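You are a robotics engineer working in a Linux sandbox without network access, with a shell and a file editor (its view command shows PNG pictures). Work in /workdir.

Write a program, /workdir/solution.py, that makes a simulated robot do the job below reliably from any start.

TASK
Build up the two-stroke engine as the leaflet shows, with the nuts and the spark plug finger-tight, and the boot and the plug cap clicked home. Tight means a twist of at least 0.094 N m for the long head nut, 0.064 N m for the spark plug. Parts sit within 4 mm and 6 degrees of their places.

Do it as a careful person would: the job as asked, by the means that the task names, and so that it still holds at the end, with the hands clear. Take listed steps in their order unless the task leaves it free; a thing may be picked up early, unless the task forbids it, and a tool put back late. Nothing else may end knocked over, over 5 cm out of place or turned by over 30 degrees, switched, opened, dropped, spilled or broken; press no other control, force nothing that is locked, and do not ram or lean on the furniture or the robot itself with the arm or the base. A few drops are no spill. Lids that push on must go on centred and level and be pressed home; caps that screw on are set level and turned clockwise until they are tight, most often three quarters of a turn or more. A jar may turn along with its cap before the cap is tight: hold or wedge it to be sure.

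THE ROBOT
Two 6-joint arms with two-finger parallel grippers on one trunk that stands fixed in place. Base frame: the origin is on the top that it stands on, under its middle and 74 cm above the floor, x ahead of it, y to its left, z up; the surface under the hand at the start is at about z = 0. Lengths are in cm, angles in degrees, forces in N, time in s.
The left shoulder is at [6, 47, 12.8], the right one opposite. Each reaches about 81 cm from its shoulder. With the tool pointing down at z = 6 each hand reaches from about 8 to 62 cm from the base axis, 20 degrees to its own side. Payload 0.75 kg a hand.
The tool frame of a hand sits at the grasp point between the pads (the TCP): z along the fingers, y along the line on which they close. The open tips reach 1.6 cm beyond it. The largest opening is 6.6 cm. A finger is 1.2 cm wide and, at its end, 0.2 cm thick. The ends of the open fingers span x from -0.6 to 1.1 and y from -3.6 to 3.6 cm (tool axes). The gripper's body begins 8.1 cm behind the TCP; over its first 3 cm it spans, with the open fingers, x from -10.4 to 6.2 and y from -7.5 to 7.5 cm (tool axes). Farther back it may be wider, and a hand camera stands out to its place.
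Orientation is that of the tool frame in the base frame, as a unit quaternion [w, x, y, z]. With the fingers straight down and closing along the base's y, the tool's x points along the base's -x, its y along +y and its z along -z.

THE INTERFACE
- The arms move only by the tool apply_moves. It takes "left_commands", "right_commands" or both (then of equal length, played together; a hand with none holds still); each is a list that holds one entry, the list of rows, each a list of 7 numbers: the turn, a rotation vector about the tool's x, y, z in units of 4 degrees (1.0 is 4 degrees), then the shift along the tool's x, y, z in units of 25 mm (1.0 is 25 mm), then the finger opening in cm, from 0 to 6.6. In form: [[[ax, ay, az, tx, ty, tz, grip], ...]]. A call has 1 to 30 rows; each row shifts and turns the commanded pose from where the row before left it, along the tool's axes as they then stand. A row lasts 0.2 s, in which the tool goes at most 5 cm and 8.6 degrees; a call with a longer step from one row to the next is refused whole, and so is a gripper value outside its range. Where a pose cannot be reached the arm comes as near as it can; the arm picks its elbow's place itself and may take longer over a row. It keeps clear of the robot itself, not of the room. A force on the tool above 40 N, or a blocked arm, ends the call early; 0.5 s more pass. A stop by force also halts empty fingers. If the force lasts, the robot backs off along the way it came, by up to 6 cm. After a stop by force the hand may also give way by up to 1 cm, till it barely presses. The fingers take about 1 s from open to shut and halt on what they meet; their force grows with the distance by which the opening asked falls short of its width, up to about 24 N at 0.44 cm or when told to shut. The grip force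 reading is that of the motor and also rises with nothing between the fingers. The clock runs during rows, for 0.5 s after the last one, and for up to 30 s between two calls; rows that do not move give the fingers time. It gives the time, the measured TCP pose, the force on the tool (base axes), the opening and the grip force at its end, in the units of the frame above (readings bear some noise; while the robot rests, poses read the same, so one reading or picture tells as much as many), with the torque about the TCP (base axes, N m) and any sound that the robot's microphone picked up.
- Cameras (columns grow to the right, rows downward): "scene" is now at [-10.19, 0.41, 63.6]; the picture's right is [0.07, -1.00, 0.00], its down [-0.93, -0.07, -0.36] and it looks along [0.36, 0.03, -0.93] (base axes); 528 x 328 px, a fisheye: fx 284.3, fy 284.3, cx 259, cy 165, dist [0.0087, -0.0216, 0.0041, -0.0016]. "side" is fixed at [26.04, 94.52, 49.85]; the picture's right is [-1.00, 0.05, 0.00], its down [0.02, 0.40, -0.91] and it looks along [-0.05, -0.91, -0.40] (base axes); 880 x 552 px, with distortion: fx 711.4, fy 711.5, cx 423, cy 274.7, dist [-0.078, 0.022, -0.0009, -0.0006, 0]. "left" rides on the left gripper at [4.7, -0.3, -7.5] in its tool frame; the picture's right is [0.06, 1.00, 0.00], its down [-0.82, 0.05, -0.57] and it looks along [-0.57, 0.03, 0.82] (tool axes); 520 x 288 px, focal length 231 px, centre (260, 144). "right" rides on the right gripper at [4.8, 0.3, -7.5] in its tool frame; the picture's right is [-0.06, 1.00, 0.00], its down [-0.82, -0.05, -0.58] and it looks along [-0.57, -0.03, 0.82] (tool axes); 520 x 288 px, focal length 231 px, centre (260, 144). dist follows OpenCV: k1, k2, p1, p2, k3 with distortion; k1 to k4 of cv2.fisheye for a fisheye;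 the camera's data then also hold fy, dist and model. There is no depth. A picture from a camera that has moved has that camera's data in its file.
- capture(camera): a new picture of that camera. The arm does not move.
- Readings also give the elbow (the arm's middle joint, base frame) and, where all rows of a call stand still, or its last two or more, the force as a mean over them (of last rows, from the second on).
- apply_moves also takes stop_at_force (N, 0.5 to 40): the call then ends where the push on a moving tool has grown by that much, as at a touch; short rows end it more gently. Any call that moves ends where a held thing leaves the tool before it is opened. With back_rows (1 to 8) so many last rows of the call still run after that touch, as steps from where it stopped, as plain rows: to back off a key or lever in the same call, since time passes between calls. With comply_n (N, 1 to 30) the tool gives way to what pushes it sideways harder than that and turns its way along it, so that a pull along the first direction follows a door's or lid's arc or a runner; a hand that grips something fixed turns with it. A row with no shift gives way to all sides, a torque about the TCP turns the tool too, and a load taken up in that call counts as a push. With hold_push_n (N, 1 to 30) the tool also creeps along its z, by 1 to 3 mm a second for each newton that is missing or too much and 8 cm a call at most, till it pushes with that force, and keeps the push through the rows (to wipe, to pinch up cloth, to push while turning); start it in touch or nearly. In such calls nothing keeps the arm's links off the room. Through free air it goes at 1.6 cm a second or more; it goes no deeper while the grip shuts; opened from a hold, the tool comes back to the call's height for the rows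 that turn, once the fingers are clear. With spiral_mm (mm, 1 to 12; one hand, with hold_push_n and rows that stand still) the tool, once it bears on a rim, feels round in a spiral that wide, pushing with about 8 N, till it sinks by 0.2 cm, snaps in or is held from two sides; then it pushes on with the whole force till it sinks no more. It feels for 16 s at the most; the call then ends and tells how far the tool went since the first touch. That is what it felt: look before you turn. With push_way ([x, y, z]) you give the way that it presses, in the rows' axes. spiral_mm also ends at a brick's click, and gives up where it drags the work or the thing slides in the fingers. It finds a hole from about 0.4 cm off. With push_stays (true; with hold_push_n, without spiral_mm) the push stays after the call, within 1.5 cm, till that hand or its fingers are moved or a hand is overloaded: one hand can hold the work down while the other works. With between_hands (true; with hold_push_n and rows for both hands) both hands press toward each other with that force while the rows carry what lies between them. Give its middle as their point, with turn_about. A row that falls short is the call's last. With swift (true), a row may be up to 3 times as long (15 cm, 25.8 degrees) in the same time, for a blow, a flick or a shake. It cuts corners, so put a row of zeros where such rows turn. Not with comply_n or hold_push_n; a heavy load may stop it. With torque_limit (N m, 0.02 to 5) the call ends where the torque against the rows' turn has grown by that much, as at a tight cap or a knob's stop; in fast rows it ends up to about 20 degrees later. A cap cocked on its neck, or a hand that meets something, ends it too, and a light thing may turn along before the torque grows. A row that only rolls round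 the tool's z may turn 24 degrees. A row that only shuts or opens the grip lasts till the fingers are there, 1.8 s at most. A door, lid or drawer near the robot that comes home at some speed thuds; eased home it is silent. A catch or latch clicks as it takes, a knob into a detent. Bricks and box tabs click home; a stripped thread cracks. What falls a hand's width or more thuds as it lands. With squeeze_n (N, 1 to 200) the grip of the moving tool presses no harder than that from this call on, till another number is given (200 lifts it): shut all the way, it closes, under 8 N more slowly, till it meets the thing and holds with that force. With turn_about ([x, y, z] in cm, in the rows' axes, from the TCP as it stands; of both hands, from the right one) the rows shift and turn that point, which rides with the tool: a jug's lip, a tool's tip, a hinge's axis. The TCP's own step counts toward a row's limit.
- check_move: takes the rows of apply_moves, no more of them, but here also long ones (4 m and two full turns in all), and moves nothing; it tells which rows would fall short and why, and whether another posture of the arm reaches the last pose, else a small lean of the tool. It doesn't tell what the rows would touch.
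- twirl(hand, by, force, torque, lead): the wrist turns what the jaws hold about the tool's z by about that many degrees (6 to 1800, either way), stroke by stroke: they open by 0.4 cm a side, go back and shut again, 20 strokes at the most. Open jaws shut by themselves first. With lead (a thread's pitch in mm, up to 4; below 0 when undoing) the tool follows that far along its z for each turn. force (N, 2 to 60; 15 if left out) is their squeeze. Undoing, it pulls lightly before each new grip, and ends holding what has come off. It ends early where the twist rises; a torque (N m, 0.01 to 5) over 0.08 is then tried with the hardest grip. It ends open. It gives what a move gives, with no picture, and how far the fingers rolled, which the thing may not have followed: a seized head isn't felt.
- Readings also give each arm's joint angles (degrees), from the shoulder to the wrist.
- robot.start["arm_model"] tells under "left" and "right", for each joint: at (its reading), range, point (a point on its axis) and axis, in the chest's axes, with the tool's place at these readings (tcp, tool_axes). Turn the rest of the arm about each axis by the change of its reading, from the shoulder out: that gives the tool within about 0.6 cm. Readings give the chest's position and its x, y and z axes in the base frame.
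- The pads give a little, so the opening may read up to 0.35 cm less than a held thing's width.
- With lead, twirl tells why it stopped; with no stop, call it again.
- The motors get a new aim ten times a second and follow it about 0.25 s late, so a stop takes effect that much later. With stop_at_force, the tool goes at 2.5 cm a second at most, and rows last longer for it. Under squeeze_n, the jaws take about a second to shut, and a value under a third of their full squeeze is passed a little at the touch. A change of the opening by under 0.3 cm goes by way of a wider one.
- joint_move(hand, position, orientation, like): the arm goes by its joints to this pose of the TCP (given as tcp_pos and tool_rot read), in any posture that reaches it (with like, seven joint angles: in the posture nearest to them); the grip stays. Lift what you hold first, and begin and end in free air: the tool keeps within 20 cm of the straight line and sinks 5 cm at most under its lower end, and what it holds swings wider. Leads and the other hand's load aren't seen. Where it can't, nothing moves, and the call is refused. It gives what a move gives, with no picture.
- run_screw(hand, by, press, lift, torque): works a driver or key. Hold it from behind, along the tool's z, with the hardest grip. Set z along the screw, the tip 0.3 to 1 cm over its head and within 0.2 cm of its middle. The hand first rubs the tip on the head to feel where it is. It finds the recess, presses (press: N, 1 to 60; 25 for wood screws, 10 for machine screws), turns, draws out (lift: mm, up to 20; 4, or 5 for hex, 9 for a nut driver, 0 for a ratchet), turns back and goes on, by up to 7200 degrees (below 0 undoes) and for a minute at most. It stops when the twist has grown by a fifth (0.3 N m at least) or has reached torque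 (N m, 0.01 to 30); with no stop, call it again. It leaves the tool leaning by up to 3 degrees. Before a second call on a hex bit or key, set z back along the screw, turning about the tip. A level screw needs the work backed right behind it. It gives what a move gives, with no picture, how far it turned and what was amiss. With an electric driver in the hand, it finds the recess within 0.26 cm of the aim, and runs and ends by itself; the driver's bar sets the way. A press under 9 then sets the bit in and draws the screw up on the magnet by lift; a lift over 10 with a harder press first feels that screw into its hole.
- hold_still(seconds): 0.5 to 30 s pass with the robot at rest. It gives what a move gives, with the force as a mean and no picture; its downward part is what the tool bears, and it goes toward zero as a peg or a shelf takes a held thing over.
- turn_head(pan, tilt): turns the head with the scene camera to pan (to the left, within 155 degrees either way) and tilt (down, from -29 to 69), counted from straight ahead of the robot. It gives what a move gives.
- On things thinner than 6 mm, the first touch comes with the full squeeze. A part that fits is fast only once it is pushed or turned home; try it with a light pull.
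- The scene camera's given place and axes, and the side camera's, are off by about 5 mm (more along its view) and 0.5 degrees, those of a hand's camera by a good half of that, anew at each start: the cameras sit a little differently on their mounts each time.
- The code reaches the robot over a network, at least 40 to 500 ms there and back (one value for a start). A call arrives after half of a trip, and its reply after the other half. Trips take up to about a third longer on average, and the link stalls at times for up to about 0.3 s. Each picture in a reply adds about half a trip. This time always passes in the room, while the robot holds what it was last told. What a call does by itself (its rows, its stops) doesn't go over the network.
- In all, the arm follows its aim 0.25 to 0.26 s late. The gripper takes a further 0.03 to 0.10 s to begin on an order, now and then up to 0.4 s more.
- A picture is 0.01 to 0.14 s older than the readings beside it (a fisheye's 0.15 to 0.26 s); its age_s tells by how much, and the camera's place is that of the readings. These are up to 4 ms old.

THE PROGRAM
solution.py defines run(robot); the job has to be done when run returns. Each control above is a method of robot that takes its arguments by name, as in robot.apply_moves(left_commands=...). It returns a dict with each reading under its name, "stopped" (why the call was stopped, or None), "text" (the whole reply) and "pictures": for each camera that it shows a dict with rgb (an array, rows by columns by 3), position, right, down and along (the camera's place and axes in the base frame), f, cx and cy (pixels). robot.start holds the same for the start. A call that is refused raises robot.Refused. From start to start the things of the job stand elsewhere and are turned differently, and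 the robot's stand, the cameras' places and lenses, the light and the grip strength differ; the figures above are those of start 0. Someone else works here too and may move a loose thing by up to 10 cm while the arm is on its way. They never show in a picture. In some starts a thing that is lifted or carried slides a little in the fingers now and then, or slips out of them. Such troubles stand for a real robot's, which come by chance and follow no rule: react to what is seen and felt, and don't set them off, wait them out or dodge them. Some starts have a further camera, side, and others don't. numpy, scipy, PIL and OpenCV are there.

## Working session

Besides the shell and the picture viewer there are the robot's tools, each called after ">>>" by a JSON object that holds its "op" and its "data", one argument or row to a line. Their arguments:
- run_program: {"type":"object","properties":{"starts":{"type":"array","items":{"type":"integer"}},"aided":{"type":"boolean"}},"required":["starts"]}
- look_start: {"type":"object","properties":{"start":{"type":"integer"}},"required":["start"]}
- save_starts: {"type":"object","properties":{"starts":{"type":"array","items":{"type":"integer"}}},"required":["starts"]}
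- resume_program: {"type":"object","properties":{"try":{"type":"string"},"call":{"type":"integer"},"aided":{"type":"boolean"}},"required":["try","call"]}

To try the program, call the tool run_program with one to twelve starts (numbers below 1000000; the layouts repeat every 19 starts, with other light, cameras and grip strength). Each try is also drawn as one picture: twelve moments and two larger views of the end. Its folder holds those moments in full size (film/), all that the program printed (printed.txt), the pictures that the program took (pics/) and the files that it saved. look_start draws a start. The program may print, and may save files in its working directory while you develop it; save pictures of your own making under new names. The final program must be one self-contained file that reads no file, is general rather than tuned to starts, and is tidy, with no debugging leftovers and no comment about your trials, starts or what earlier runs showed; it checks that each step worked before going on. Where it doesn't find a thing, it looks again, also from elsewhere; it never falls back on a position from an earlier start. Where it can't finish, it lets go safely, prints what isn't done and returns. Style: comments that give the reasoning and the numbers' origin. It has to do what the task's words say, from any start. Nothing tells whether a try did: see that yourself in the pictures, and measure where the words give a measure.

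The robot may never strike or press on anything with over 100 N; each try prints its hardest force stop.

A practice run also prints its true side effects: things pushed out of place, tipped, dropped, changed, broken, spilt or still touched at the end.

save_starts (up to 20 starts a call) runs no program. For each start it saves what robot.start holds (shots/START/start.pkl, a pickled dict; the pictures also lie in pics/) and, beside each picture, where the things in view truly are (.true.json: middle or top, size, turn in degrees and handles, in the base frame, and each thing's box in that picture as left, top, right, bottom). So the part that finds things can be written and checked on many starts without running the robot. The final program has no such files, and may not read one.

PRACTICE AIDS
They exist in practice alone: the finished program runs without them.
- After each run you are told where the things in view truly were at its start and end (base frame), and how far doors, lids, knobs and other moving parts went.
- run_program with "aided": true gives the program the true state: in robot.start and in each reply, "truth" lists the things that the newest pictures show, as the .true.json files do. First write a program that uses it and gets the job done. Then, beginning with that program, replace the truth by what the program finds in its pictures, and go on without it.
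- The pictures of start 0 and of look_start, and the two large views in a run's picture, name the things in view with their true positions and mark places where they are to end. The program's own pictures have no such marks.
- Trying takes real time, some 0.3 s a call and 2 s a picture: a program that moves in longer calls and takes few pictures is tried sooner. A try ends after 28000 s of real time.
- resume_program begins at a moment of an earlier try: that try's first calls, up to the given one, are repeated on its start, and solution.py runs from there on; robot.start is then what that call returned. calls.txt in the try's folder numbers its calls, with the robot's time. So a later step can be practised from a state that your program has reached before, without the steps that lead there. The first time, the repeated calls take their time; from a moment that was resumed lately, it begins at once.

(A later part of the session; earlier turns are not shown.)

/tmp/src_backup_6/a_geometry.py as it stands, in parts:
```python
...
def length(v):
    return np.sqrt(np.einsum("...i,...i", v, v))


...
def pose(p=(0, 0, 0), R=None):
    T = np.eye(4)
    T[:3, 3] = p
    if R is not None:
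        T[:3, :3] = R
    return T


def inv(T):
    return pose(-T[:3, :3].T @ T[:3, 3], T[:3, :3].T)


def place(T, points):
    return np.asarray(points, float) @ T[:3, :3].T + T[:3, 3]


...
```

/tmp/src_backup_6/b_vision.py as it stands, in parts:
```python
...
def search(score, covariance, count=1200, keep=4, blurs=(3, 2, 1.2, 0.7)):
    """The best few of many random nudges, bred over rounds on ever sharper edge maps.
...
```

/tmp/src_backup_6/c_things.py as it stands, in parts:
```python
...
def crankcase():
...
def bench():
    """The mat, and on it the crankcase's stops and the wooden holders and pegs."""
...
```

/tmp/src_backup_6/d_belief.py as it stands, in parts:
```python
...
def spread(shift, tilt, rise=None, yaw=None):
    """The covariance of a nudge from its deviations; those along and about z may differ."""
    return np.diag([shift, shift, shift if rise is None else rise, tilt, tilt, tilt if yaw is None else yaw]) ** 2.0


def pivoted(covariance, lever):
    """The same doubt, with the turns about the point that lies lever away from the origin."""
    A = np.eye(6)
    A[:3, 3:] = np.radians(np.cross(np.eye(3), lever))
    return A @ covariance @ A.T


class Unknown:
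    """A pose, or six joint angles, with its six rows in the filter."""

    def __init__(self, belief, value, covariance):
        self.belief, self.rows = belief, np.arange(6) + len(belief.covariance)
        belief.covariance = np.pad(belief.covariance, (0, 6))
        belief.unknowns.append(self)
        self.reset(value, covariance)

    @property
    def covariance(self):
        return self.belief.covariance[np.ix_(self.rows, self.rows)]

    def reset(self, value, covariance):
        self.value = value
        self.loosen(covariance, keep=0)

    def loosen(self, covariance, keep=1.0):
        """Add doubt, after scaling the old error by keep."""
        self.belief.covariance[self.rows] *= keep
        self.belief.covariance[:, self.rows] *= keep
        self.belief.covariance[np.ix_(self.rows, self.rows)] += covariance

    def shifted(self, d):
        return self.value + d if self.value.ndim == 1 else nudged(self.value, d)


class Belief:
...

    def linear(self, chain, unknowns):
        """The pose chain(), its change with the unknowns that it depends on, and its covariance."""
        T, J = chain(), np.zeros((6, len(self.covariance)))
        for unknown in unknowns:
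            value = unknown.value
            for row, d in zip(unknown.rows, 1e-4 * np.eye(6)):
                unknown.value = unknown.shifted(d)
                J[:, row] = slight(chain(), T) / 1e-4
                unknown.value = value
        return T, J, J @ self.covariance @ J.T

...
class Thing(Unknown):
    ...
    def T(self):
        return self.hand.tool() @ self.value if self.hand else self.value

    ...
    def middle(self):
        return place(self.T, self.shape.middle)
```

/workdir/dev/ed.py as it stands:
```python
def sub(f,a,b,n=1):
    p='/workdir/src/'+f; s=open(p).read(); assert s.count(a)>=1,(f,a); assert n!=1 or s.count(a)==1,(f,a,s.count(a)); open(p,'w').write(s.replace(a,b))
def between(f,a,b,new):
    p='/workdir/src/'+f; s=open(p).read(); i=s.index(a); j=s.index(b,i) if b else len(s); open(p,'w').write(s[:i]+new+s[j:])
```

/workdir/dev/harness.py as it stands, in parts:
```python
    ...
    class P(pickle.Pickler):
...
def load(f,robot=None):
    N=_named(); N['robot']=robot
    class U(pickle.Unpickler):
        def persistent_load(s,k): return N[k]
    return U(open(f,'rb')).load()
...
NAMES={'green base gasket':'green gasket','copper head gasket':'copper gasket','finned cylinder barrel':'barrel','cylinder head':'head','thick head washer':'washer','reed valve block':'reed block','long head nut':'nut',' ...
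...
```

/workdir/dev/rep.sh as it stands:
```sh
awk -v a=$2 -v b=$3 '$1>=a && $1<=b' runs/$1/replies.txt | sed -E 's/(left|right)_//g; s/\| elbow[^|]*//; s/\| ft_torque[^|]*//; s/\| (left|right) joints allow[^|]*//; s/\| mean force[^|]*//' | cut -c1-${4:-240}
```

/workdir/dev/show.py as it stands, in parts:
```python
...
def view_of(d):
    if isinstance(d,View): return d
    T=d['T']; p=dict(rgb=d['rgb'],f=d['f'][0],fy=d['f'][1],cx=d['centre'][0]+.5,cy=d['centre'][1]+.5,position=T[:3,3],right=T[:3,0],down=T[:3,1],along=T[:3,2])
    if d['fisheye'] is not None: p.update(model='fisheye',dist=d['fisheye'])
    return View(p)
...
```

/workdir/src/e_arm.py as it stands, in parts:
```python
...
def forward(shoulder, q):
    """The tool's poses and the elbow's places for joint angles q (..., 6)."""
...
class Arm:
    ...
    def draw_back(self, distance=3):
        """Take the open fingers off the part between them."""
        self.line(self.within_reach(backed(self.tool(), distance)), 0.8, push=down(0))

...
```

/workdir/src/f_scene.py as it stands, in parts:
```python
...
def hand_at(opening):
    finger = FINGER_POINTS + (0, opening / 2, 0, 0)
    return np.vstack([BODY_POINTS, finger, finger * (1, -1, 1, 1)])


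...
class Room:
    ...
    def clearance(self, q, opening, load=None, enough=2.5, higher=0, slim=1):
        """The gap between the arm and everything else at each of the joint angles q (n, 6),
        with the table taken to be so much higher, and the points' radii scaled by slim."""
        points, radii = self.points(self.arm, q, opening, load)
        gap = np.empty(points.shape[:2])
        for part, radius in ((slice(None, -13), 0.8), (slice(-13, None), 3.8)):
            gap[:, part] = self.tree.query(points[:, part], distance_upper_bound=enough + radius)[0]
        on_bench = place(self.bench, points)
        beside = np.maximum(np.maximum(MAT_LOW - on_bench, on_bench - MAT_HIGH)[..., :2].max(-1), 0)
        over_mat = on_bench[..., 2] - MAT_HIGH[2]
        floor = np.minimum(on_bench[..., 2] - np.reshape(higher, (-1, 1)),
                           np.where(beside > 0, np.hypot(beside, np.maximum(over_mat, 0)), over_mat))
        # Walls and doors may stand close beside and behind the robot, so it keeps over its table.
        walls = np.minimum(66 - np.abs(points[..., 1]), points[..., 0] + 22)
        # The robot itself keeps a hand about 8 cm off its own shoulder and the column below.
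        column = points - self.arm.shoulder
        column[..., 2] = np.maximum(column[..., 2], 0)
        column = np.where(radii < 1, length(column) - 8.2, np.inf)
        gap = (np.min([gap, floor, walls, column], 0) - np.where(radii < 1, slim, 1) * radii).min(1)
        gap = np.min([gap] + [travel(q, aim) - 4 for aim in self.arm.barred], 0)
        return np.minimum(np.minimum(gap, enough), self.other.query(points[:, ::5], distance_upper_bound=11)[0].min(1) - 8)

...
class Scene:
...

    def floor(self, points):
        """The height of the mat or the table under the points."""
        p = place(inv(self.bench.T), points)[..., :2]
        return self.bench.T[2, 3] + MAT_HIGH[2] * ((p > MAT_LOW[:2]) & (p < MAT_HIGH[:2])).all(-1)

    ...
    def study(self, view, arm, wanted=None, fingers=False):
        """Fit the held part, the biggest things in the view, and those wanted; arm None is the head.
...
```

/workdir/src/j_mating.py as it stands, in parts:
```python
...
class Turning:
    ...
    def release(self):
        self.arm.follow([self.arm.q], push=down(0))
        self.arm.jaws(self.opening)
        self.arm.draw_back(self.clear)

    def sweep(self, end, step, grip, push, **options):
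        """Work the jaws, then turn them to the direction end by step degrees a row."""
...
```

```bash
cd /workdir; awk '/===== washer/,/===== nut/' runs/019_start130/log.txt | grep "seated" | uniq | cut -c1-130; cat > dev/x14.py <<'E'
import os; os.environ['OMP_NUM_THREADS']=os.environ['OPENBLAS_NUM_THREADS']='1'
exec(open('dev/show.py').read().split("if __name__")[0])
rows=[]
for f in sorted(glob.glob('runs/01[5-9]_*/replies.txt')):
    for l in open(f):
        m=re.search(r'(left|right)_joint angles: \[(.*?)\]',l)
        if not m or 'apply_moves' not in l: continue
        side=m.group(1); q=np.delete(np.array(eval(m.group(2))),2); q=q*(-1,1,1,-1,1,-1) if side=='left' else q
        sh=np.array([6,47 if side=='left' else -47,12.8]); T,el=forward(sh,q)
        if length((T[:3,3]-sh)[:2])>25: continue
        w=float(re.search(r'grip_width: (\S+)',l).group(1))
        H=hand_at(w); P=place(T,H[:,:3])-sh; P[:,2]=np.maximum(P[:,2],0); d=length(P)-H[:,3]; k=d.argmin()
        rows.append((d[k],"body" in l,f.split('/')[1],l.split()[0],H[k,:3].round(1),(place(T,H[k,:3])-sh).round(1),q.round(),re.findall(r'short by \S+',l)))
rows.sort(key=lambda r:r[0])
for r in rows:
    if r[1] or r[0]<9.3: print(round(r[0],1),*r[1:])
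E
python dev/x14.py | head -50
```

```text
[304 725s] seated [-0.05 0.02 0.02] 0.0 0.0 [([26.6, 4.0, 21.1], 17.0, 0)]
[326 775s] seated [-0.01 0.06 0.05] 0.0 0.0 [([22.4, -1.1, 21.1], 45.0, 0)]
[352 831s] seated [-0.1 0.11 0.01] 0.0 0.0 [([26.6, -0.9, 21.1], 134.0, 0)]
[381 893s] seated [ 0.03 0.02 -0.01] 0.0 0.0 [([22.4, 3.9, 21.1], -130.0, 0)]
7.9 False 016_start72 67 [ 2.5  6.  -4.2] [ 6.7 -4.9  1.7] [-38. -34. 146.  -3.  73. -56.] []
8.0 False 016_start72 87 [ 2.5  6.  -4.2] [ 7.  -4.5  1.6] [-39. -35. 147.  -1.  72. -56.] []
8.0 True 016_start72 65 [ 2.5  6.  -4.2] [ 6.7 -4.9  1.7] [-38. -34. 146.  -3.  73. -56.] ['short by 0.3']
8.0 False 016_start72 63 [ 2.5  6.  -4.2] [ 6.7 -4.9  1.7] [-38. -34. 146.  -3.  73. -56.] []
8.0 False 016_start59 50 [-1.8 -7.6 -7.9] [2.6 6.9 4.9] [ 48. -36. 148.  26.  73.  76.] []
8.0 False 016_start72 91 [ 2.5  6.  -4.2] [ 7.1 -4.5  1.5] [-39. -36. 147.  -1.  71. -56.] []
8.0 False 016_start72 75 [ 2.5  6.  -4.2] [ 6.8 -4.8  1.7] [-38. -35. 146.  -2.  72. -56.] []
8.0 True 016_start72 81 [ 2.5  6.  -4.2] [ 7.  -4.6  1.6] [-39. -35. 146.  -1.  72. -56.] ['short by 0.3']
8.0 False 016_start72 83 [ 2.5  6.  -4.2] [ 7.  -4.6  1.6] [-39. -35. 146.  -1.  72. -56.] []
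8.0 True 016_start72 85 [ 2.5  6.  -4.2] [ 7.  -4.6  1.6] [-39. -35. 147.  -1.  72. -56.] ['short by 0.3']
8.0 False 016_start72 71 [ 2.5  6.  -4.2] [ 6.8 -4.8  1.7] [-38. -34. 146.  -3.  72. -56.] []
8.0 True 016_start72 69 [ 2.5  6.  -4.2] [ 6.8 -4.8  1.7] [-38. -34. 146.  -3.  72. -56.] ['short by 0.4']
8.0 True 016_start72 77 [ 2.5  6.  -4.2] [ 6.9 -4.7  1.6] [-39. -35. 146.  -2.  72. -56.] ['short by 0.3']
8.0 False 016_start72 79 [ 2.5  6.  -4.2] [ 6.9 -4.7  1.6] [-39. -35. 146.  -2.  72. -56.] []
8.1 True 016_start72 61 [ 2.5  6.  -4.2] [ 6.8 -4.9  1.7] [-38. -34. 146.  -3.  73. -56.] ['short by 0.4']
8.1 True 016_start72 89 [ 2.5  6.  -4.2] [ 7.1 -4.5  1.5] [-39. -36. 147.  -1.  71. -56.] ['short by 0.4']
8.1 True 016_start72 73 [ 2.5  6.  -4.2] [ 6.9 -4.8  1.7] [-38. -35. 146.  -2.  72. -56.] ['short by 0.3']
8.1 True 016_start58 49 [ 2.5 -6.  -4.2] [7.6 3.4 2.1] [  2. -25. 145.  22.  81.  39.] ['short by 0.5']
8.4 False 019_start129 82 [ 2.1  7.6 -7.9] [ 8.3 -1.8  3.5] [-44. -39. 151.   6.  64. -51.] []
8.4 True 019_start129 80 [ 2.1  7.6 -7.9] [ 8.3 -1.8  3.6] [-44. -39. 151.   6.  64. -51.] ['short by 0.4']
8.6 False 019_start129 78 [ 2.5  6.  -4.2] [ 8.5 -3.3  0.5] [-44. -40. 150.   6.  66. -51.] []
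8.9 False 019_start129 83 [ 2.5  6.  -4.2] [ 8.4 -3.3  2.6] [-44. -42. 147.   6.  71. -51.] []
8.9 False 019_start130 447 [ 6.1 -0.9 -7.2] [8.6 3.  1.6] [  4. -28. 150.   2.  66.  25.] []
8.9 False 018_start111 433 [ 6.1  0.  -7.2] [ 9.1  1.7 -2.2] [ 11. -16. 152.  -1.  58.   3.] []
9.0 True 019_start130 445 [ 6.1 -0.9 -7.2] [8.6 3.  1.7] [  4. -28. 150.   2.  67.  25.] ['short by 0.8']
9.0 True 019_start130 452 [ 6.1  0.9 -7.2] [9.1 0.6 1.9] [ 18. -28. 150.  -6.  67. -17.] ['short by 0.9']
9.0 False 019_start130 454 [ 6.1  0.9 -7.2] [9.1 0.6 1.8] [ 18. -28. 150.  -6.  67. -17.] []
9.1 False 018_start111 435 [ 6.1 -0.6 -7.2] [ 9.3  1.3 -2.4] [ 11. -15. 152.  -1.  57.   4.] []
9.1 False 017_start92 413 [ 6.1  0.  -7.2] [ 9.2  1.6 -2. ] [ 10. -16. 152.  -1.  58.   2.] []
9.1 False 016_start75 207 [ 2.5 -6.  -4.2] [-4.7  7.4  3.8] [129. -40. 144.  -9.  75.  84.] []
9.1 False 016_start75 210 [ 2.5 -6.  -4.2] [-4.7  7.4  3.8] [129. -40. 144.  -9.  75.  84.] []
9.1 False 018_start111 434 [ 6.1 -0.6 -7.2] [ 9.3  1.2 -2.4] [ 11. -15. 152.  -1.  57.   4.] []
9.1 False 017_start92 414 [ 6.1  0.  -7.2] [ 9.3  1.7 -2.3] [ 11. -14. 152.  -2.  58.   3.] []
9.1 False 018_start111 431 [ 6.1  0.  -7.2] [ 9.3  1.7 -0.4] [ 11. -19. 150.  -2.  63.   3.] []
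9.1 False 017_start92 415 [ 6.1  0.  -7.2] [ 9.3  1.7 -2.3] [ 11. -15. 152.  -2.  57.   3.] []
9.2 False 017_start91 75 [ 2.5  6.  -4.2] [ 9.1 -3.3 -0.6] [-38. -34. 150.   1.  64. -43.] []
9.2 True 019_start129 87 [ 2.1  7.6 -7.9] [ 9.4 -1.9  2.9] [-38. -33. 150.   1.  64. -44.] ['short by 0.9']
9.2 False 019_start129 89 [ 2.1  7.6 -7.9] [ 9.4 -1.9  2.9] [-38. -33. 150.   1.  64. -44.] []
9.2 True 017_start91 73 [ 2.5  6.  -4.2] [ 9.1 -3.4 -0.5] [-38. -34. 150.   1.  64. -43.] ['short by 0.8']
```

```bash
cd /workdir; awk '/===== nut \(-2.1, 2.5/,/===== spark/' runs/019_start116/log.txt | grep -v "turn " | cut -c1-150 | head -64; grep -h " pulled " runs/01[89]_*/log.txt | wc -l;  for r in runs/01[89]_*; do awk '/=====/{if(n)printf "%d ",n; n=0} /set on/{n++} END{print ""}' $r/log.txt; done | tr '\n' '|'
```

```text
[524 1460s] ===== nut (-2.1, 2.5) real 2981 ('MB', 219, 239)
[524 1460s] plan nut right [2.71] lean 15 final True [3.89 2.59] 
[524 1460s] back out 2 [0.26]
[528 1479s] make_out nut 0.44 [ 6.75 -15.15 1.16] [([5.8, -15.6, 1.2], -135.0, 0)]
[530 1483s]  jumped nut 0.43 0.48 1 [-0.06 0.1 -0.28 -0.06 0.32 -1. ]
[530 1483s] make_out nut 0.48 [ 6.74 -15.09 1.22] [([5.8, -15.6, 1.2], -135.0, 0)]
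[530 1483s] nut end 0.99 86.80029 43.359375
[533 1490s] width 1.41 32.8 of 1.49 [-0.05 -0.07 0.02 0.51 0.12 -0.08]
[535 1493s] in hand 0.37 [ 6.68 -14.84 6.39] 0.7 [([5.8, -15.4, 6.3], -134.0, 0)] w 1.41
[535 1493s] plan nut right [1.45] lean 16 final True [0. 2.71] 
[538 1503s] in hand 0.39 [17.97 4.93 24.87] 0.2 [([17.4, 4.2, 24.8], -60.0, 1)] w 1.41
[540 1507s] in hand 0.39 [18.21 4.76 24.03] 0.1 [([17.6, 3.9, 24.0], -60.0, 1)] w 1.41
[544 1515s] aim 0 [-0.01 0. 0.13 -0.74 0.44 -0.82]
[545 1516s] set on [-0.13 -0.16 0.79 -1.6 0.98 -1.46]
[547 1521s] pulled 0.68 0.89
[550 1530s] in hand 0.42 [18.19 4.75 23.75] 0.2 [([17.6, 4.0, 23.7], -60.0, 1)] w 1.41
[551 1533s] aim 1 [-0.02 0.01 0.08 0.01 -0.03 0.29]
[552 1535s] set on [-0.03 -0.04 0.66 -0.7 0.46 -0.91]
[554 1540s] pulled 0.68 0.79
[557 1548s] in hand 0.4 [18.21 4.84 23.85] 0.3 [([17.6, 4.1, 23.8], -60.0, 1)] w 1.41
[560 1554s] aim 2 [-0.01 -0.02 -0. -0.64 0.39 -0.18]
[561 1556s] set on [-0.02 -0.12 0.71 -1.31 0.84 -0.65]
[563 1560s] pulled 0.7 0.84
[566 1569s] in hand 0.39 [18.21 4.84 23.71] 0.5 [([17.6, 4.1, 23.6], -60.0, 1)] w 1.41
[568 1573s] aim 3 [-0.05 -0.11 0.34 -0.68 0.58 0.22]
[569 1575s] set on [-0.08 -0.12 0.73 -1.8 1.13 -0.9 ]
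[571 1580s] pulled 0.72 0.54
[574 1588s] in hand 0.39 [18.16 4.85 23.82] 0.1 [([17.6, 4.1, 23.7], -61.0, 1)] w 1.41
[576 1592s] aim 4 [-0.04 -0.19 0.25 -0.67 0.22 -0.54]
[577 1594s] set on [-0.16 -0.04 0.72 -1.53 0.73 -0.92]
[579 1599s] pulled 0.71 0.71
[582 1607s] in hand 0.4 [18.09 4.78 23.69] 0.3 [([17.5, 4.0, 23.6], -60.0, 1)] w 1.41
[588 1618s] aim 5 [ 0.04 -0.11 -0.22 -0.56 -0. -0.28]
[589 1620s] set on [ 0.14 -0.28 0.73 -0.84 0.24 -1.59]
[591 1624s] pulled 0.73 0.93
[594 1633s] in hand 0.4 [18.2 4.73 23.89] 0.2 [([17.6, 3.9, 23.8], -62.0, 0)] w 1.41
[596 1638s] aim 6 [ 0.01 -0.15 0.41 -0.7 0.13 -0.67]
[597 1639s] set on [-0.08 -0.1 0.78 -1.97 0.43 -0.65]
[599 1644s] pulled 0.76 1.17
[602 1652s] in hand 0.38 [18. 4.83 23.82] 0.4 [([17.4, 4.1, 23.7], -60.0, 1)] w 1.41
[604 1657s] aim 7 [ 0.03 -0.02 0.01 -0.66 0.26 -0.96]
[605 1658s] set on [-0.04 -0.33 0.74 -1.66 0.35 -1.83]
[607 1663s] pulled 0.77 1.17
[610 1671s] in hand 0.39 [18.08 4.73 23.88] 0.3 [([17.5, 4.0, 23.8], -61.0, 1)] w 1.41
[610 1671s] MISHAP Trouble('its thread does not catch') ['build_in', 'run', 'start_thread']
[612 1676s] plan nut right [1.88] lean 16 final True [0. 2.71] 
[614 1678s] in hand 0.42 [18.11 4.81 25.2 ] 0.2 [([17.5, 4.1, 25.1], -60.0, 1)] w 1.41
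[616 1681s] in hand 0.42 [18.06 4.74 23.87] 0.2 [([17.4, 4.0, 23.8], -61.0, 1)] w 1.41
[618 1685s] aim 0 [ 0.01 -0.17 0.25 -0.92 0.22 -0.99]
[619 1687s] set on [ 0.05 -0.06 0.82 -1.59 0.23 -1.01]
[621 1692s] pulled 0.77 1.16
[624 1700s] in hand 0.4 [18.03 5.01 23.68] 0.3 [([17.4, 4.3, 23.6], -60.0, 1)] w 1.41
[626 1704s] aim 1 [ 0.04 -0.01 0.16 -1.15 0.26 -0.78]
[627 1706s] set on [-0.02 -0.29 0.87 -2.27 0.55 -1.2 ]
[629 1711s] pulled 0.79 1.31
[632 1719s] in hand 0.43 [17.96 4.69 24.29] 0.1 [([17.3, 4.0, 24.2], -61.0, 1)] w 1.41
[634 1723s] aim 2 [ 0.04 -0.26 0.28 -1.59 0.18 -2.3 ]
[635 1725s] set on [ 0.01 -0.12 0.81 -0.03 -0.26 -0.91]
[637 1730s] pulled 0.78 1.0
[640 1738s] in hand 0.43 [18.14 4.87 23.83] 0.4 [([17.5, 4.1, 23.7], -60.0, 1)] w 1.41
[642 1742s] aim 3 [-0. -0.14 0.26 -1.19 0.39 0.21]
[643 1744s] set on [-0.04 -0.15 0.81 -2.28 0.91 -1.01]
[645 1749s] pulled 0.8 0.85
[648 1758s] in hand 0.37 [17.83 4.75 23.82] 0.4 [([17.2, 4.0, 23.7], -61.0, 1)] w 1.41
147
1 1 1 1 1 |1 1 2 1 1 |1 1 1 1 1 |1 1 1 1 1 |1 1 1 1 1 |1 1 1 1 1 |2 1 1 1 1 |2 1 1 2 9 |1 1 1 1 1 |2 1 1 1 1 |1 1 1 1 1 |1 1 1 1 1 |2 1 1 2 1 |1 1 1 1 1 |1 1 1 13 4 |1 1 1 1 1 |2 1 1 1 1 |1 1 1 2 1 |1 3 2 1 1 |1 1 1 2 1 |1 2 1 1 1 |1 1 1 1 1 |1 1 1 1 1 |2 1 1 1 1 |
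```

```bash
cd /workdir; grep -E "^(53[6-9]|54[0-9]|55[0-4]) " runs/019_start116/replies.txt | sed 's/right_//g; s/| grip_width.*| joint/| joint/; s/| elbow[^|]*//; s/tool_rot[^|]*| //' | cut -c1-260; awk '/===== nut \(-2.1, 2.5/,/===== plug cap/' runs/019_start116/log.txt | grep -v "turn " | cut -c1-130 | sed -n 65,125p
```

```text
536 apply_moves t=1501.8 tcp_pos: [17.31, 2.68, 27.82] | wrist_force: [-0.3, 0.6, 2.9] | ft_torque: [-0.13, -0.01, -0.09] | joint angles: [79.2, 22.0, 0.0, 51.4, -5.2, 90.8, -162.7] | right joints allow a turn about the tool's z of: [330.0, -10.0]
537 apply_moves t=1503.4 tcp_pos: [17.46, 3.24, 25.34] | wrist_force: [2.3, 8.9, 4.0] | ft_torque: [-0.09, 0.07, -0.03] | joint angles: [79.2, 24.5, 0.0, 51.8, -5.3, 90.6, -162.7] | right joints allow a turn about the tool's z of: [330.0, -10.0]
539 apply_moves t=1507.0 tcp_pos: [17.69, 3.07, 24.47] | wrist_force: [-0.6, -5.9, -5.9] | ft_torque: [0.1, 0.06, 0.0] | joint angles: [78.9, 23.6, 0.0, 55.0, -5.3, 88.3, -162.8] | right joints allow a turn about the tool's z of: [330.0, -10.0]
541 apply_moves t=1509.8 tcp_pos: [17.56, 2.95, 24.38] | wrist_force: [-2.2, -10.4, -6.8] | ft_torque: [0.11, 0.03, 0.05] | joint angles: [78.9, 23.7, 0.0, 54.9, -5.0, 88.9, -162.6] | right joints allow a turn about the tool's z of: [330.0, -10.0]
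542 apply_moves t=1511.5 tcp_pos: [17.55, 2.99, 24.3] | wrist_force: [-1.2, -11.1, -6.8] | ft_torque: [0.06, -0.1, 0.13] | joint angles: [78.9, 24.0, 0.0, 54.5, -4.8, 89.2, -162.5] | right joints allow a turn about the tool's z of: [330.0, -10.0]
543 apply_moves t=1513.1 tcp_pos: [17.59, 3.02, 24.31] | wrist_force: [-0.4, -2.7, -2.7] | ft_torque: [0.07, -0.04, 0.12] | joint angles: [78.9, 24.2, 0.0, 54.2, -5.0, 89.4, -162.4] | right joints allow a turn about the tool's z of: [330.0, -10.0]
544 apply_moves t=1514.8 tcp_pos: [17.61, 3.1, 24.29] | wrist_force: [1.3, 6.5, 2.6] | ft_torque: [-0.09, 0.14, -0.06] | joint angles: [78.9, 24.5, 0.0, 53.8, -5.0, 89.6, -161.9] | right joints allow a turn about the tool's z of: [330.0, -10.0]
545 apply_moves t=1516.4 tcp_pos: [17.51, 2.97, 23.87] | wrist_force: [-1.6, -2.8, -1.4] | ft_torque: [-0.08, -0.05, -0.15] | joint angles: [78.9, 24.8, 0.0, 53.9, -4.8, 90.1, -161.2] | right joints allow a turn about the tool's z of: [330.0, -10.0]
546 apply_moves t=1519.3 tcp_pos: [17.31, 3.29, 23.84] | wrist_force: [-0.2, -1.9, -0.7] | ft_torque: [0.14, -0.06, 0.0] | joint angles: [82.0, 32.7, 0.0, 40.9, -12.3, 102.1, -120.6] | right joints allow a turn about the tool's z of: [290.0, -50.0]
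547 apply_moves t=1521.3 tcp_pos: [17.28, 3.23, 24.73] | wrist_force: [-2.9, -13.9, -7.5] | ft_torque: [0.1, -0.04, -0.1] | joint angles: [82.0, 33.6, 0.0, 37.5, -12.4, 104.5, -121.0] | right joints allow a turn about the tool's z of: [290.0, -50.0]
548 apply_moves t=1528.3 tcp_pos: [17.63, 3.06, 24.17] | wrist_force: [0.3, 3.2, -2.2] | ft_torque: [0.1, 0.01, -0.11] | joint angles: [78.9, 23.8, 0.0, 55.2, -5.2, 88.3, -162.5] | right joints allow a turn about the tool's z of: [330.0, -10.0]
549 apply_moves t=1530.0 tcp_pos: [17.66, 3.07, 24.21] | wrist_force: [0.8, 0.6, -0.7] | ft_torque: [-0.06, 0.07, -0.02] | joint angles: [78.9, 23.7, 0.0, 55.2, -5.2, 88.3, -162.6] | right joints allow a turn about the tool's z of: [330.0, -10.0]
551 apply_moves t=1533.0 tcp_pos: [17.57, 3.06, 24.23] | wrist_force: [-1.1, -7.4, -5.3] | ft_torque: [0.1, -0.09, 0.08] | joint angles: [78.9, 23.7, 0.0, 55.2, -5.0, 88.3, -162.5] | right joints allow a turn about the tool's z of: [330.0, -10.0]
552 apply_moves t=1534.6 tcp_pos: [17.6, 3.06, 23.74] | wrist_force: [-1.6, -8.6, -5.8] | ft_torque: [0.16, 0.03, -0.04] | joint angles: [78.9, 24.3, 0.0, 55.1, -4.9, 88.7, -161.3] | right joints allow a turn about the tool's z of: [330.0, -10.0]
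553 apply_moves t=1537.5 tcp_pos: [17.33, 3.25, 23.81] | wrist_force: [-0.2, -3.6, 1.1] | ft_torque: [-0.12, -0.05, -0.06] | joint angles: [82.2, 32.0, 0.0, 42.3, -13.0, 101.0, -120.4] | right joints allow a turn about the tool's z of: [290.0, -50.0]
554 apply_moves t=1539.6 tcp_pos: [17.37, 3.34, 24.6] | wrist_force: [2.3, 13.1, 5.6] | ft_torque: [-0.08, 0.07, -0.05] | joint angles: [82.2, 32.8, 0.0, 39.3, -13.1, 102.8, -121.0] | right joints allow a turn about the tool's z of: [290.0, -50.0]
[650 1762s] aim 4 [ 0.02 -0.08 0.31 -1.16 0.08 -2.33]
[651 1763s] set on [-0. 0.11 0.83 0.29 -0.53 -0.59]
[653 1768s] pulled 0.66 0.02
[657 1774s] make_out nut 0.17 [18.1 4.76 23.11] [([17.3, 4.3, 23.0], -71.0, 0)]
[659 1779s]  jumped nut 0.2 0.29 2 [-0.05 0.22 -0.21 0.74 0.39 -9.84]
[659 1779s] make_out nut 0.29 [17.91 4.7 23.01] [([17.3, 4.3, 23.0], -71.0, 0)]
[661 1784s]  jumped nut 0.19 0.35 2 [ -0.  0.18 -0.07 1.32 13.36 -11.8 ]
[661 1784s] make_out nut 0.35 [17.92 4.72 23.27] [([17.3, 4.3, 23.0], -71.0, 0)]
[661 1784s] seated [-0.13 -0.07 0.76] 1.1 0.0 [([17.3, 4.3, 23.0], -71.0, 0)]
[661 1784s] ok True
[661 1784s] screw nut left 0 -180 -510 -191.89636962096006
[669 1807s] hold 1.22 [ 0.05 -0.19 -0.14 -0.14 0.28 0.3 ]
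[685 1893s] screw nut left 0 -180 -510 -230.36937083991046
[692 1910s] hold 1.22 [ 0.18 -0.28 -0.04 -0.83 -0.19 0.09]
[700 1928s] make_out nut 0.39 [17.91 4.92 22.44] [([17.2, 4.4, 22.4], -50.0, 0)]
[700 1928s] tight 2198 [-0.2 0.17 -0.09] [([17.2, 4.4, 22.4], -50.0, 0)]
[700 1928s] checkpoint 13
[700 1928s] ===== spark plug (0, 0) real 4151 ('MB', 220, 239)
[700 1928s] plan spark plug right [0.9] lean 45 final True [3.48 1.88] 
[703 1940s] make_out spark plug 0.52 [29.55 -9.33 4.22] [([28.7, -10.0, 4.3], 73.0, 0)]
[705 1943s] make_out spark plug 0.55 [29.56 -9.37 4.26] [([28.7, -10.0, 4.3], 73.0, 0)]
[708 1949s] width 0.9 33.3 of 1.08 [-0.03 -0.05 -0.1 0.09 -0.32 -0.21]
[710 1952s] in hand 0.6 [29.63 -9.29 9.38] 1.1 [([28.8, -9.9, 9.3], 73.0, 1)] w 0.9
[710 1952s] plan spark plug right [0.48] lean 45 final True [0. 2.2] 
[713 1966s] in hand 0.59 [20.23 2.68 25.78] 0.3 [([19.5, 2.0, 25.8], -1.0, 1)] w 0.9
[715 1969s] in hand 0.65 [20.11 2.22 25.08] 0.3 [([19.4, 1.5, 25.1], -1.0, 0)] w 0.9
[721 1980s] aim 0 [ 0.05 -0.03 0. -0.4 0.13 -0.8 ]
[722 1981s] set on [ 0.05 0.04 1.29 0.18 0.63 -1.91]
[724 1983s] in hand 0.65 [20.07 2.22 24.79] 0.2 [([19.4, 1.5, 24.8], -1.0, 0)] w 0.9
[726 1988s] aim 1 [ 0. 0.03 0.02 0.19 0.1 -0.86]
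[727 1990s] set on [ 0.06 0.14 1.33 0.17 -0.05 -1.27]
[729 1991s] in hand 0.63 [20.06 2.34 24.71] 0.4 [([19.3, 1.7, 24.7], -1.0, 0)] w 0.9
[731 1996s] aim 2 [-0.03 0.03 -0.07 0.21 -0.15 -0.27]
[732 1997s] slid unseen 0.15702887048161007
[732 1997s] set on [ 0.04 -0.08 1.2 0.47 0.18 -1.78]
[734 1999s] in hand 0.63 [19.93 2.08 24.79] 0.3 [([19.2, 1.4, 24.8], 0.0, 1)] w 0.9
[736 2004s] aim 3 [-0.01 0.02 0.08 0.1 -0.19 -0.65]
[737 2005s] set on [-0.13 0.34 0.54 -0.79 0.24 -1.16]
[739 2010s] pulled 0.52 0.02
[743 2016s] make_out spark plug 0.55 [20.08 2.36 23.55] [([19.3, 1.8, 23.6], -42.0, 0)]
[743 2016s] seated [-0.02 0.24 0.49] 0.4 0.0 [([19.3, 1.8, 23.6], -42.0, 0)]
[743 2016s] ok True
[743 2016s] screw spark plug left 0 -180 -510 -182.26789011801043
[752 2044s] hold 0.9 [ 0.12 -0.25 0.1 -0.28 -0.19 0.15]
[764 2097s] screw spark plug left 0 -180 -510 -201.5376525266829
[771 2111s] hold 1.5 [ 0.23 -0.2 -0.16 -0.24 -0.15 0.01]
[778 2127s] make_out spark plug 0.53 [19.99 2.37 23.05] [([19.3, 1.9, 23.1], -1.0, 0)]
[778 2127s] tight 1458 [-0.09 0.19 -0. ] [([19.3, 1.9, 23.1], -1.0, 0)]
[778 2127s] checkpoint 14
[778 2127s] ===== plug cap (0, 0) real 4614 ('MB', 220, 239)
```

```bash
cd /workdir; grep -h "=====\| seated\| tight \| hold \|screw" runs/019_start116/log.txt | uniq | cut -c1-125 | sed -n 1,48p
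```

```text
[58 190s] ===== reed block (0, 0) real 361 ('MB', 235, 239)
[80 247s] seated [ 0.1 0.01 -0.01] 0.3 0.4 [([19.6, 9.9, 8.7], -90.0, 0)]
[80 247s] ===== boot (0, 0) real 458 ('MB', 235, 239)
[103 295s] seated [-0.1 -0.07 0. ] 0.0 0.0 [([19.5, 9.8, 11.5], -163.0, 0)]
[103 295s] ===== green gasket (0, 0) real 548 ('MB', 219, 239)
[132 358s] seated [-0.05 0.14 0.05] 0.1 0.1 [([19.4, 1.6, 11.4], 90.0, 0)]
[132 358s] ===== barrel (0, 0) real 653 ('MB', 219, 239)
[168 444s] seated [ 0.02 -0.07 -0.05] 0.2 0.2 [([19.5, 0.6, 14.7], -90.0, 0)]
[168 444s] ===== copper gasket (0, 0) real 809 ('MB', 219, 239)
[196 504s] seated [-0.04 0.07 -0.02] 0.2 0.2 [([19.4, 1.6, 18.1], -90.0, 0)]
[196 504s] ===== head (0, 0) real 892 ('MB', 219, 239)
[221 562s] seated [-0. -0.09 -0.05] 0.3 0.3 [([19.4, 1.4, 19.6], 90.0, 0)]
[221 562s] ===== washer (2.1, 2.5) real 991 ('MB', 219, 239)
[250 634s] seated [-0.05 -0.06 0.01] 0.0 0.0 [([21.6, 4.0, 21.1], 17.0, 0)]
[250 634s] ===== washer (-2.1, -2.5) real 1116 ('MB', 219, 239)
[276 694s] seated [-0.05 -0.04 -0.01] 0.0 0.0 [([17.4, -1.0, 21.1], -146.0, 0)]
[276 694s] ===== washer (2.1, -2.5) real 1212 ('MB', 219, 239)
[302 755s] seated [-0.09 0.02 0.05] 0.0 0.0 [([21.6, -1.0, 21.1], 33.0, 0)]
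[302 755s] ===== washer (-2.1, 2.5) real 1317 ('MB', 219, 239)
[326 812s] seated [-0.01 -0.11 0. ] 0.0 0.0 [([17.4, 3.9, 21.1], 77.0, 0)]
[326 812s] ===== nut (2.1, 2.5) real 1406 ('MB', 219, 239)
[348 866s] seated [-0.03 -0. 0.59] 0.0 0.0 [([21.6, 4.0, 23.0], -86.0, 0)]
[348 866s] screw nut left 0 -175 -505 -205.69859173531506
[356 890s] hold 1.24 [ 0.04 0.02 -0.07 0.47 -0.02 -0.16]
[372 976s] screw nut left 0 -175 -505 -185.45008454507115
[377 990s] hold 1.22 [ 0.03 -0.07 -0.13 -0.1 0.01 -0.13]
[386 1011s] tight 2216 [-0.05 -0.02 -0.02] [([21.6, 4.1, 22.4], -74.0, 0)]
[386 1011s] ===== nut (-2.1, -2.5) real 2003 ('MB', 219, 239)
[416 1098s] seated [0.02 0.18 0.6 ] 0.1 0.0 [([17.4, -0.9, 23.0], 69.0, 0)]
[416 1098s] screw nut left 0 -180 -515 -234.82466638217997
[422 1120s] hold 1.22 [-0.02 -0.05 -0.05 -0.17 0.37 -0.22]
[438 1204s] screw nut left 0 -180 -515 -214.46034257699728
[445 1220s] hold 1.23 [ 0.03 -0.09 0.09 -0.29 0.44 -0.05]
[454 1242s] tight 2216 [-0.04 0.07 -0.01] [([17.3, -0.8, 22.4], 77.0, 0)]
[454 1242s] ===== nut (2.1, -2.5) real 2490 ('MB', 219, 239)
[482 1307s] seated [ 0.11 -0.19 0.38] 2.4 0.0 [([21.5, -0.8, 23.0], 174.0, 0)]
[482 1307s] screw nut left 0 -175 -510 -214.65363500716296
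[490 1331s] hold 1.41 [ 0.13 -0.1 0.26 -0.3 0.01 0.27]
[506 1416s] screw nut left 0 -175 -510 -194.5036391037405
[513 1434s] hold 1.21 [ 0.08 -0.39 0.26 -1.12 -0.08 -0.22]
[524 1460s] tight 2255 [-0.2 0.17 -0.07] [([21.5, -0.7, 22.4], 177.0, 0)]
[524 1460s] ===== nut (-2.1, 2.5) real 2981 ('MB', 219, 239)
[661 1784s] seated [-0.13 -0.07 0.76] 1.1 0.0 [([17.3, 4.3, 23.0], -71.0, 0)]
[661 1784s] screw nut left 0 -180 -510 -191.89636962096006
[669 1807s] hold 1.22 [ 0.05 -0.19 -0.14 -0.14 0.28 0.3 ]
[685 1893s] screw nut left 0 -180 -510 -230.36937083991046
[692 1910s] hold 1.22 [ 0.18 -0.28 -0.04 -0.83 -0.19 0.09]
[700 1928s] tight 2198 [-0.2 0.17 -0.09] [([17.2, 4.4, 22.4], -50.0, 0)]
```

```bash
cd /workdir; cat > dev/x15.py <<'E'
import os; os.environ['OMP_NUM_THREADS']=os.environ['OPENBLAS_NUM_THREADS']='1'
exec(open('dev/show.py').read().split("if __name__")[0])
for run in sorted(glob.glob(sys.argv[1])):
    have=sorted(int(f.split('post')[1][:-4]) for f in glob.glob(f'{run}/dbg/post*')); out=[]; last=None
    for n in have:
        tr=load(f'{run}/dbg/post{n}.pkl')['truth'] or []
        for t in tr:
            if t['name']=='cylinder head' and abs(t['centre'][2]-19.6)<.15:
                c=np.r_[t['centre'][:2],t['yaw']]
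                if last is None or np.abs(c-last)[:2].max()>.11: out.append(f'{n}:{c[0]:.1f},{c[1]:.1f}'); last=c
    print(run[5:],' '.join(out))
E
python dev/x15.py 'runs/01[89]_*'
```

```text
018_start100 258:29.6,6.6 511:29.6,6.4
018_start102 240:29.6,1.4 743:29.4,1.3
018_start103 231:34.6,6.6 543:34.8,6.5
018_start106 219:34.5,6.5 610:34.3,6.6
018_start107 261:29.5,1.5 426:29.3,1.6 578:29.3,1.4 642:29.2,1.6
018_start109 234:34.6,6.6 611:34.4,6.7
018_start111 260:24.5,1.4 389:24.5,1.6
018_start112 244:34.5,-3.6
018_start113 239:29.5,1.6 653:29.5,1.4
018_start95 263:19.4,1.5
018_start98 266:34.5,-3.5 672:34.5,-3.7
018_start99 215:29.4,6.4
019_start114 235:19.4,1.4
019_start115 294:29.6,1.6 596:29.4,1.4
019_start116 221:19.4,1.4 386:19.4,1.6 524:19.3,1.8
019_start117 244:34.5,-3.4 603:34.3,-3.5
019_start120 237:34.6,6.6
019_start123 232:34.5,-3.6 654:34.3,-3.7
019_start124 232:29.5,1.5 726:29.3,1.6
019_start125 228:34.5,6.6
019_start127 248:34.6,6.6 664:34.4,6.8
019_start129 283:34.5,6.6 646:34.6,6.4
019_start130 270:24.5,1.5 730:24.5,1.3
019_start131 287:34.5,-3.6
```

```bash
cd /workdir; cat > dev/x16.py <<'E'
import os; os.environ['OMP_NUM_THREADS']=os.environ['OPENBLAS_NUM_THREADS']='1'
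exec(open('dev/show.py').read().split("if __name__")[0])
for run in sys.argv[1:]:
    run='runs/'+run
    have=sorted(int(f.split('post')[1][:-4]) for f in glob.glob(f'{run}/dbg/post*')); last={}
    for n in have:
        for t in load(f'{run}/dbg/post{n}.pkl')['truth'] or []:
            if t['name'] in('crankcase','engine job board'):
                c=(*t['centre'],t['yaw'],t['tilt'])
                if last.get(t['name'])!=c: print(run,n,t['name'],c); last[t['name']]=c
    print('last',n,last)
    for ck in (5,9,10,11,12,13,14,15):
        sc=load(f'{run}/ck_{ck}.pkl'); h=[t for t in sc.things if t.name=='head'][0]
        print(ck,'case-bench',(inv(sc.bench.T)@sc.crankcase.T)[:3,3],'head-case',(inv(sc.crankcase.T)@h.T)[:3,3],np.sqrt(np.diag(sc.crankcase.covariance)))
E
python dev/x16.py 019_start116 018_start107
```

```text
last 807 {}
5 case-bench [-0.02  0.02  0.16] head-case [-0.   -0.09 18.14] [0.03 0.03 0.02 0.04 0.04 0.11]
9 case-bench [-0.02 -0.    0.17] head-case [-0.09 -0.09 18.08] [0.02 0.02 0.02 0.04 0.04 0.1 ]
10 case-bench [-0.01  0.    0.17] head-case [-0.1  -0.06 18.03] [0.02 0.02 0.02 0.04 0.04 0.1 ]
11 case-bench [-0.06  0.01  0.2 ] head-case [-0.09 -0.12 17.99] [0.02 0.02 0.02 0.04 0.04 0.1 ]
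12 case-bench [0.02 0.01 0.23] head-case [-0.16 -0.14 17.95] [0.02 0.02 0.02 0.04 0.04 0.09]
13 case-bench [ 0.03 -0.    0.15] head-case [-0.14 -0.11 17.98] [0.02 0.02 0.03 0.06 0.05 0.09]
14 case-bench [ 0.02 -0.05  0.11] head-case [-0.1  -0.09 18.02] [0.02 0.02 0.03 0.07 0.06 0.1 ]
15 case-bench [-0.05 -0.05  0.11] head-case [-0.05 -0.08 18.02] [0.02 0.03 0.03 0.07 0.06 0.1 ]
last 736 {}
5 case-bench [ 0.02 -0.01  0.23] head-case [ 0.03  0.05 18.14] [0.03 0.03 0.02 0.04 0.04 0.1 ]
9 case-bench [0.04 0.01 0.22] head-case [-0.06 -0.05 18.07] [0.02 0.02 0.02 0.04 0.04 0.09]
10 case-bench [ 0.03 -0.    0.22] head-case [-0.1  -0.06 18.  ] [0.02 0.02 0.02 0.04 0.04 0.1 ]
11 case-bench [ 0.   -0.    0.21] head-case [-0.1  -0.02 18.01] [0.02 0.02 0.02 0.04 0.04 0.09]
12 case-bench [ 0.02 -0.03  0.19] head-case [-0.16  0.02 18.05] [0.02 0.02 0.02 0.04 0.04 0.09]
13 case-bench [-0.06 -0.02  0.15] head-case [-0.1   0.   18.05] [0.02 0.02 0.02 0.05 0.05 0.09]
14 case-bench [-0.08 -0.01  0.17] head-case [-0.13 -0.01 18.04] [0.02 0.02 0.02 0.05 0.05 0.09]
15 case-bench [-0.09 -0.01  0.17] head-case [-0.14 -0.01 18.04] [0.02 0.02 0.02 0.06 0.05 0.09]
```

```bash
cd /workdir; cat > /tmp/e3.py <<'E'
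exec(open('/workdir/dev/ed.py').read())
between('d_belief.py','def pivoted(','class Unknown:','''def about_pivot(lever):
    """What a nudge about the point that lies lever away from a pose's origin does to the pose."""
    A = np.eye(6)
    A[:3, 3:] = np.radians(np.cross(np.eye(3), lever))
    return A


def pivoted(covariance, lever):
    """The same doubt, with the turns about that point."""
    return about_pivot(lever) @ covariance @ about_pivot(lever).T


''')
sub('d_belief.py','''    def linear(self, chain, unknowns):''','''    def loosen_together(self, things, covariance):
        """Add the doubt that the things have moved as one, turning about the first of them."""
        A = np.zeros((len(self.covariance), 6))
        for thing in things:
            A[thing.rows] = about_pivot((things[0].T - thing.T)[:3, 3])
        self.covariance = self.covariance + A @ covariance @ A.T

    def linear(self, chain, unknowns):''')
sub('f_scene.py','''    def floor(self, points):''','''    def allow_for_creep(self):
        """Work on the engine may drag it within its stops, and the mat over the table, by a mm or two."""
        engine = [self.crankcase] + [t for t in self.things if t.built_in]
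        self.belief.loosen_together(engine, spread(0.03, 0, 0, 0.1))
        self.belief.loosen_together(engine + [self.bench], spread(0.12, 0, 0, 0.15))

    def floor(self, points):''')
sub('j_mating.py','''        self.arm.draw_back(self.clear)
''','''        self.arm.draw_back(self.clear)
        self.scene.allow_for_creep()
''')
sub('f_scene.py','''        # The robot itself keeps a hand about 8 cm off its own shoulder and the column below.
''','''        # The robot itself keeps a hand 8 to 9.5 cm off its own shoulder and the column below.
''')
sub('f_scene.py','length(column) - 8.2, np.inf)','length(column) - 7.2 - 2.6 * slim, np.inf)')
E
python /tmp/e3.py; bash dev/mk.sh; cat > dev/x17.py <<'E'
import os; os.environ['OMP_NUM_THREADS']=os.environ['OPENBLAS_NUM_THREADS']='1'
exec(open('dev/show.py').read().split("if __name__")[0])
def rel(run,n,jolts):
    sc,arm,a,k,view=load(f'{run}/dbg/pre{n}.pkl'); tr=load(f'{run}/dbg/post{n}.pkl')['truth'] or []
    if not arm or not arm.load or arm.load.name not in('nut','spark plug') or arm.load.middle[2]<22: return
    for _ in range(jolts): sc.allow_for_creep()
    sc.study(view_of(view),arm,*a,**k); p=arm.load
    hd=[t for t in tr if t['name']=='cylinder head']; me=[t for t in tr if NAMES.get(t['name'])==p.name and t['centre'][2]>23.2]
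    if not hd or not me: return
    base=sc.crankcase if p.name=='nut' else [t for t in sc.things if t.name=='head'][0]
    return (p.middle-base.T[:3,3])[:2]-(np.array(me[0]['centre'])-hd[0]['centre'])[:2]
for run in sys.argv[1:]:
    have=sorted(int(f.split('post')[1][:-4]) for f in glob.glob(f'{run}/dbg/post*')); last=0
    for n in have:
        if n>380 and n>last+40:
            r=rel(run,n,0)
            if r is not None: last=n; print(run,n,r,rel(run,n,2))
E
python dev/x17.py runs/019_start116 runs/018_start107 runs/019_start117 runs/019_start115 runs/019_start129 runs/019_start120 2>&1 | grep -v jumped
```

```text
2527 solution.py
runs/019_start116 401 [-0.01  0.14] [ 0.04 -0.02]
runs/019_start116 467 [-0.16  0.19] [-0.14  0.18]
runs/019_start116 538 [-0.28  0.25] [-0.3  0.1]
runs/019_start116 582 [-0.28  0.32] [-0.21  0.02]
runs/019_start116 624 [-0.26  0.25] [-0.2  -0.04]
runs/019_start116 713 [-0.07  0.34] [0.14 0.17]
runs/018_start107 439 [-0.09 -0.01] [-0.01  0.  ]
runs/018_start107 500 [-0.15 -0.11] [-0.16 -0.1 ]
runs/018_start107 589 [-0.06 -0.04] [-0.05 -0.04]
runs/018_start107 654 [-0.09  0.05] [-0.06  0.04]
runs/019_start117 449 [-0.02  0.07] [-0.04  0.06]
runs/019_start117 513 [-0.1   0.05] [-0.07  0.07]
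runs/019_start117 588 [-0.03  0.07] [-0.03  0.09]
runs/019_start117 665 [-0.07  0.02] [-0.04  0.03]
runs/019_start115 399 [ 0.06 -0.1 ] [ 0.06 -0.1 ]
runs/019_start115 466 [0.05 0.11] [0.   0.03]
runs/019_start115 538 [-0.01  0.08] [-0.05  0.09]
runs/019_start115 626 [-0.11 -0.06] [ 0.   -0.05]
runs/019_start115 688 [-0.07 -0.06] [-0.07 -0.06]
runs/019_start129 404 [-0.04  0.04] [-0.03  0.03]
runs/019_start129 464 [0.08 0.04] [0.07 0.04]
runs/019_start129 528 [0.04 0.05] [-0.01  0.06]
runs/019_start129 605 [0.01 0.14] [0.01 0.14]
runs/019_start129 674 [-0.02 -0.11] [-0.02 -0.11]
runs/019_start120 426 [0.1  0.08] [0.11 0.08]
runs/019_start120 496 [0.09 0.06] [0.09 0.05]
runs/019_start120 602 [ 0.09 -0.06] [ 0.12 -0.06]
runs/019_start120 673 [0.13 0.03] [0.14 0.04]
```

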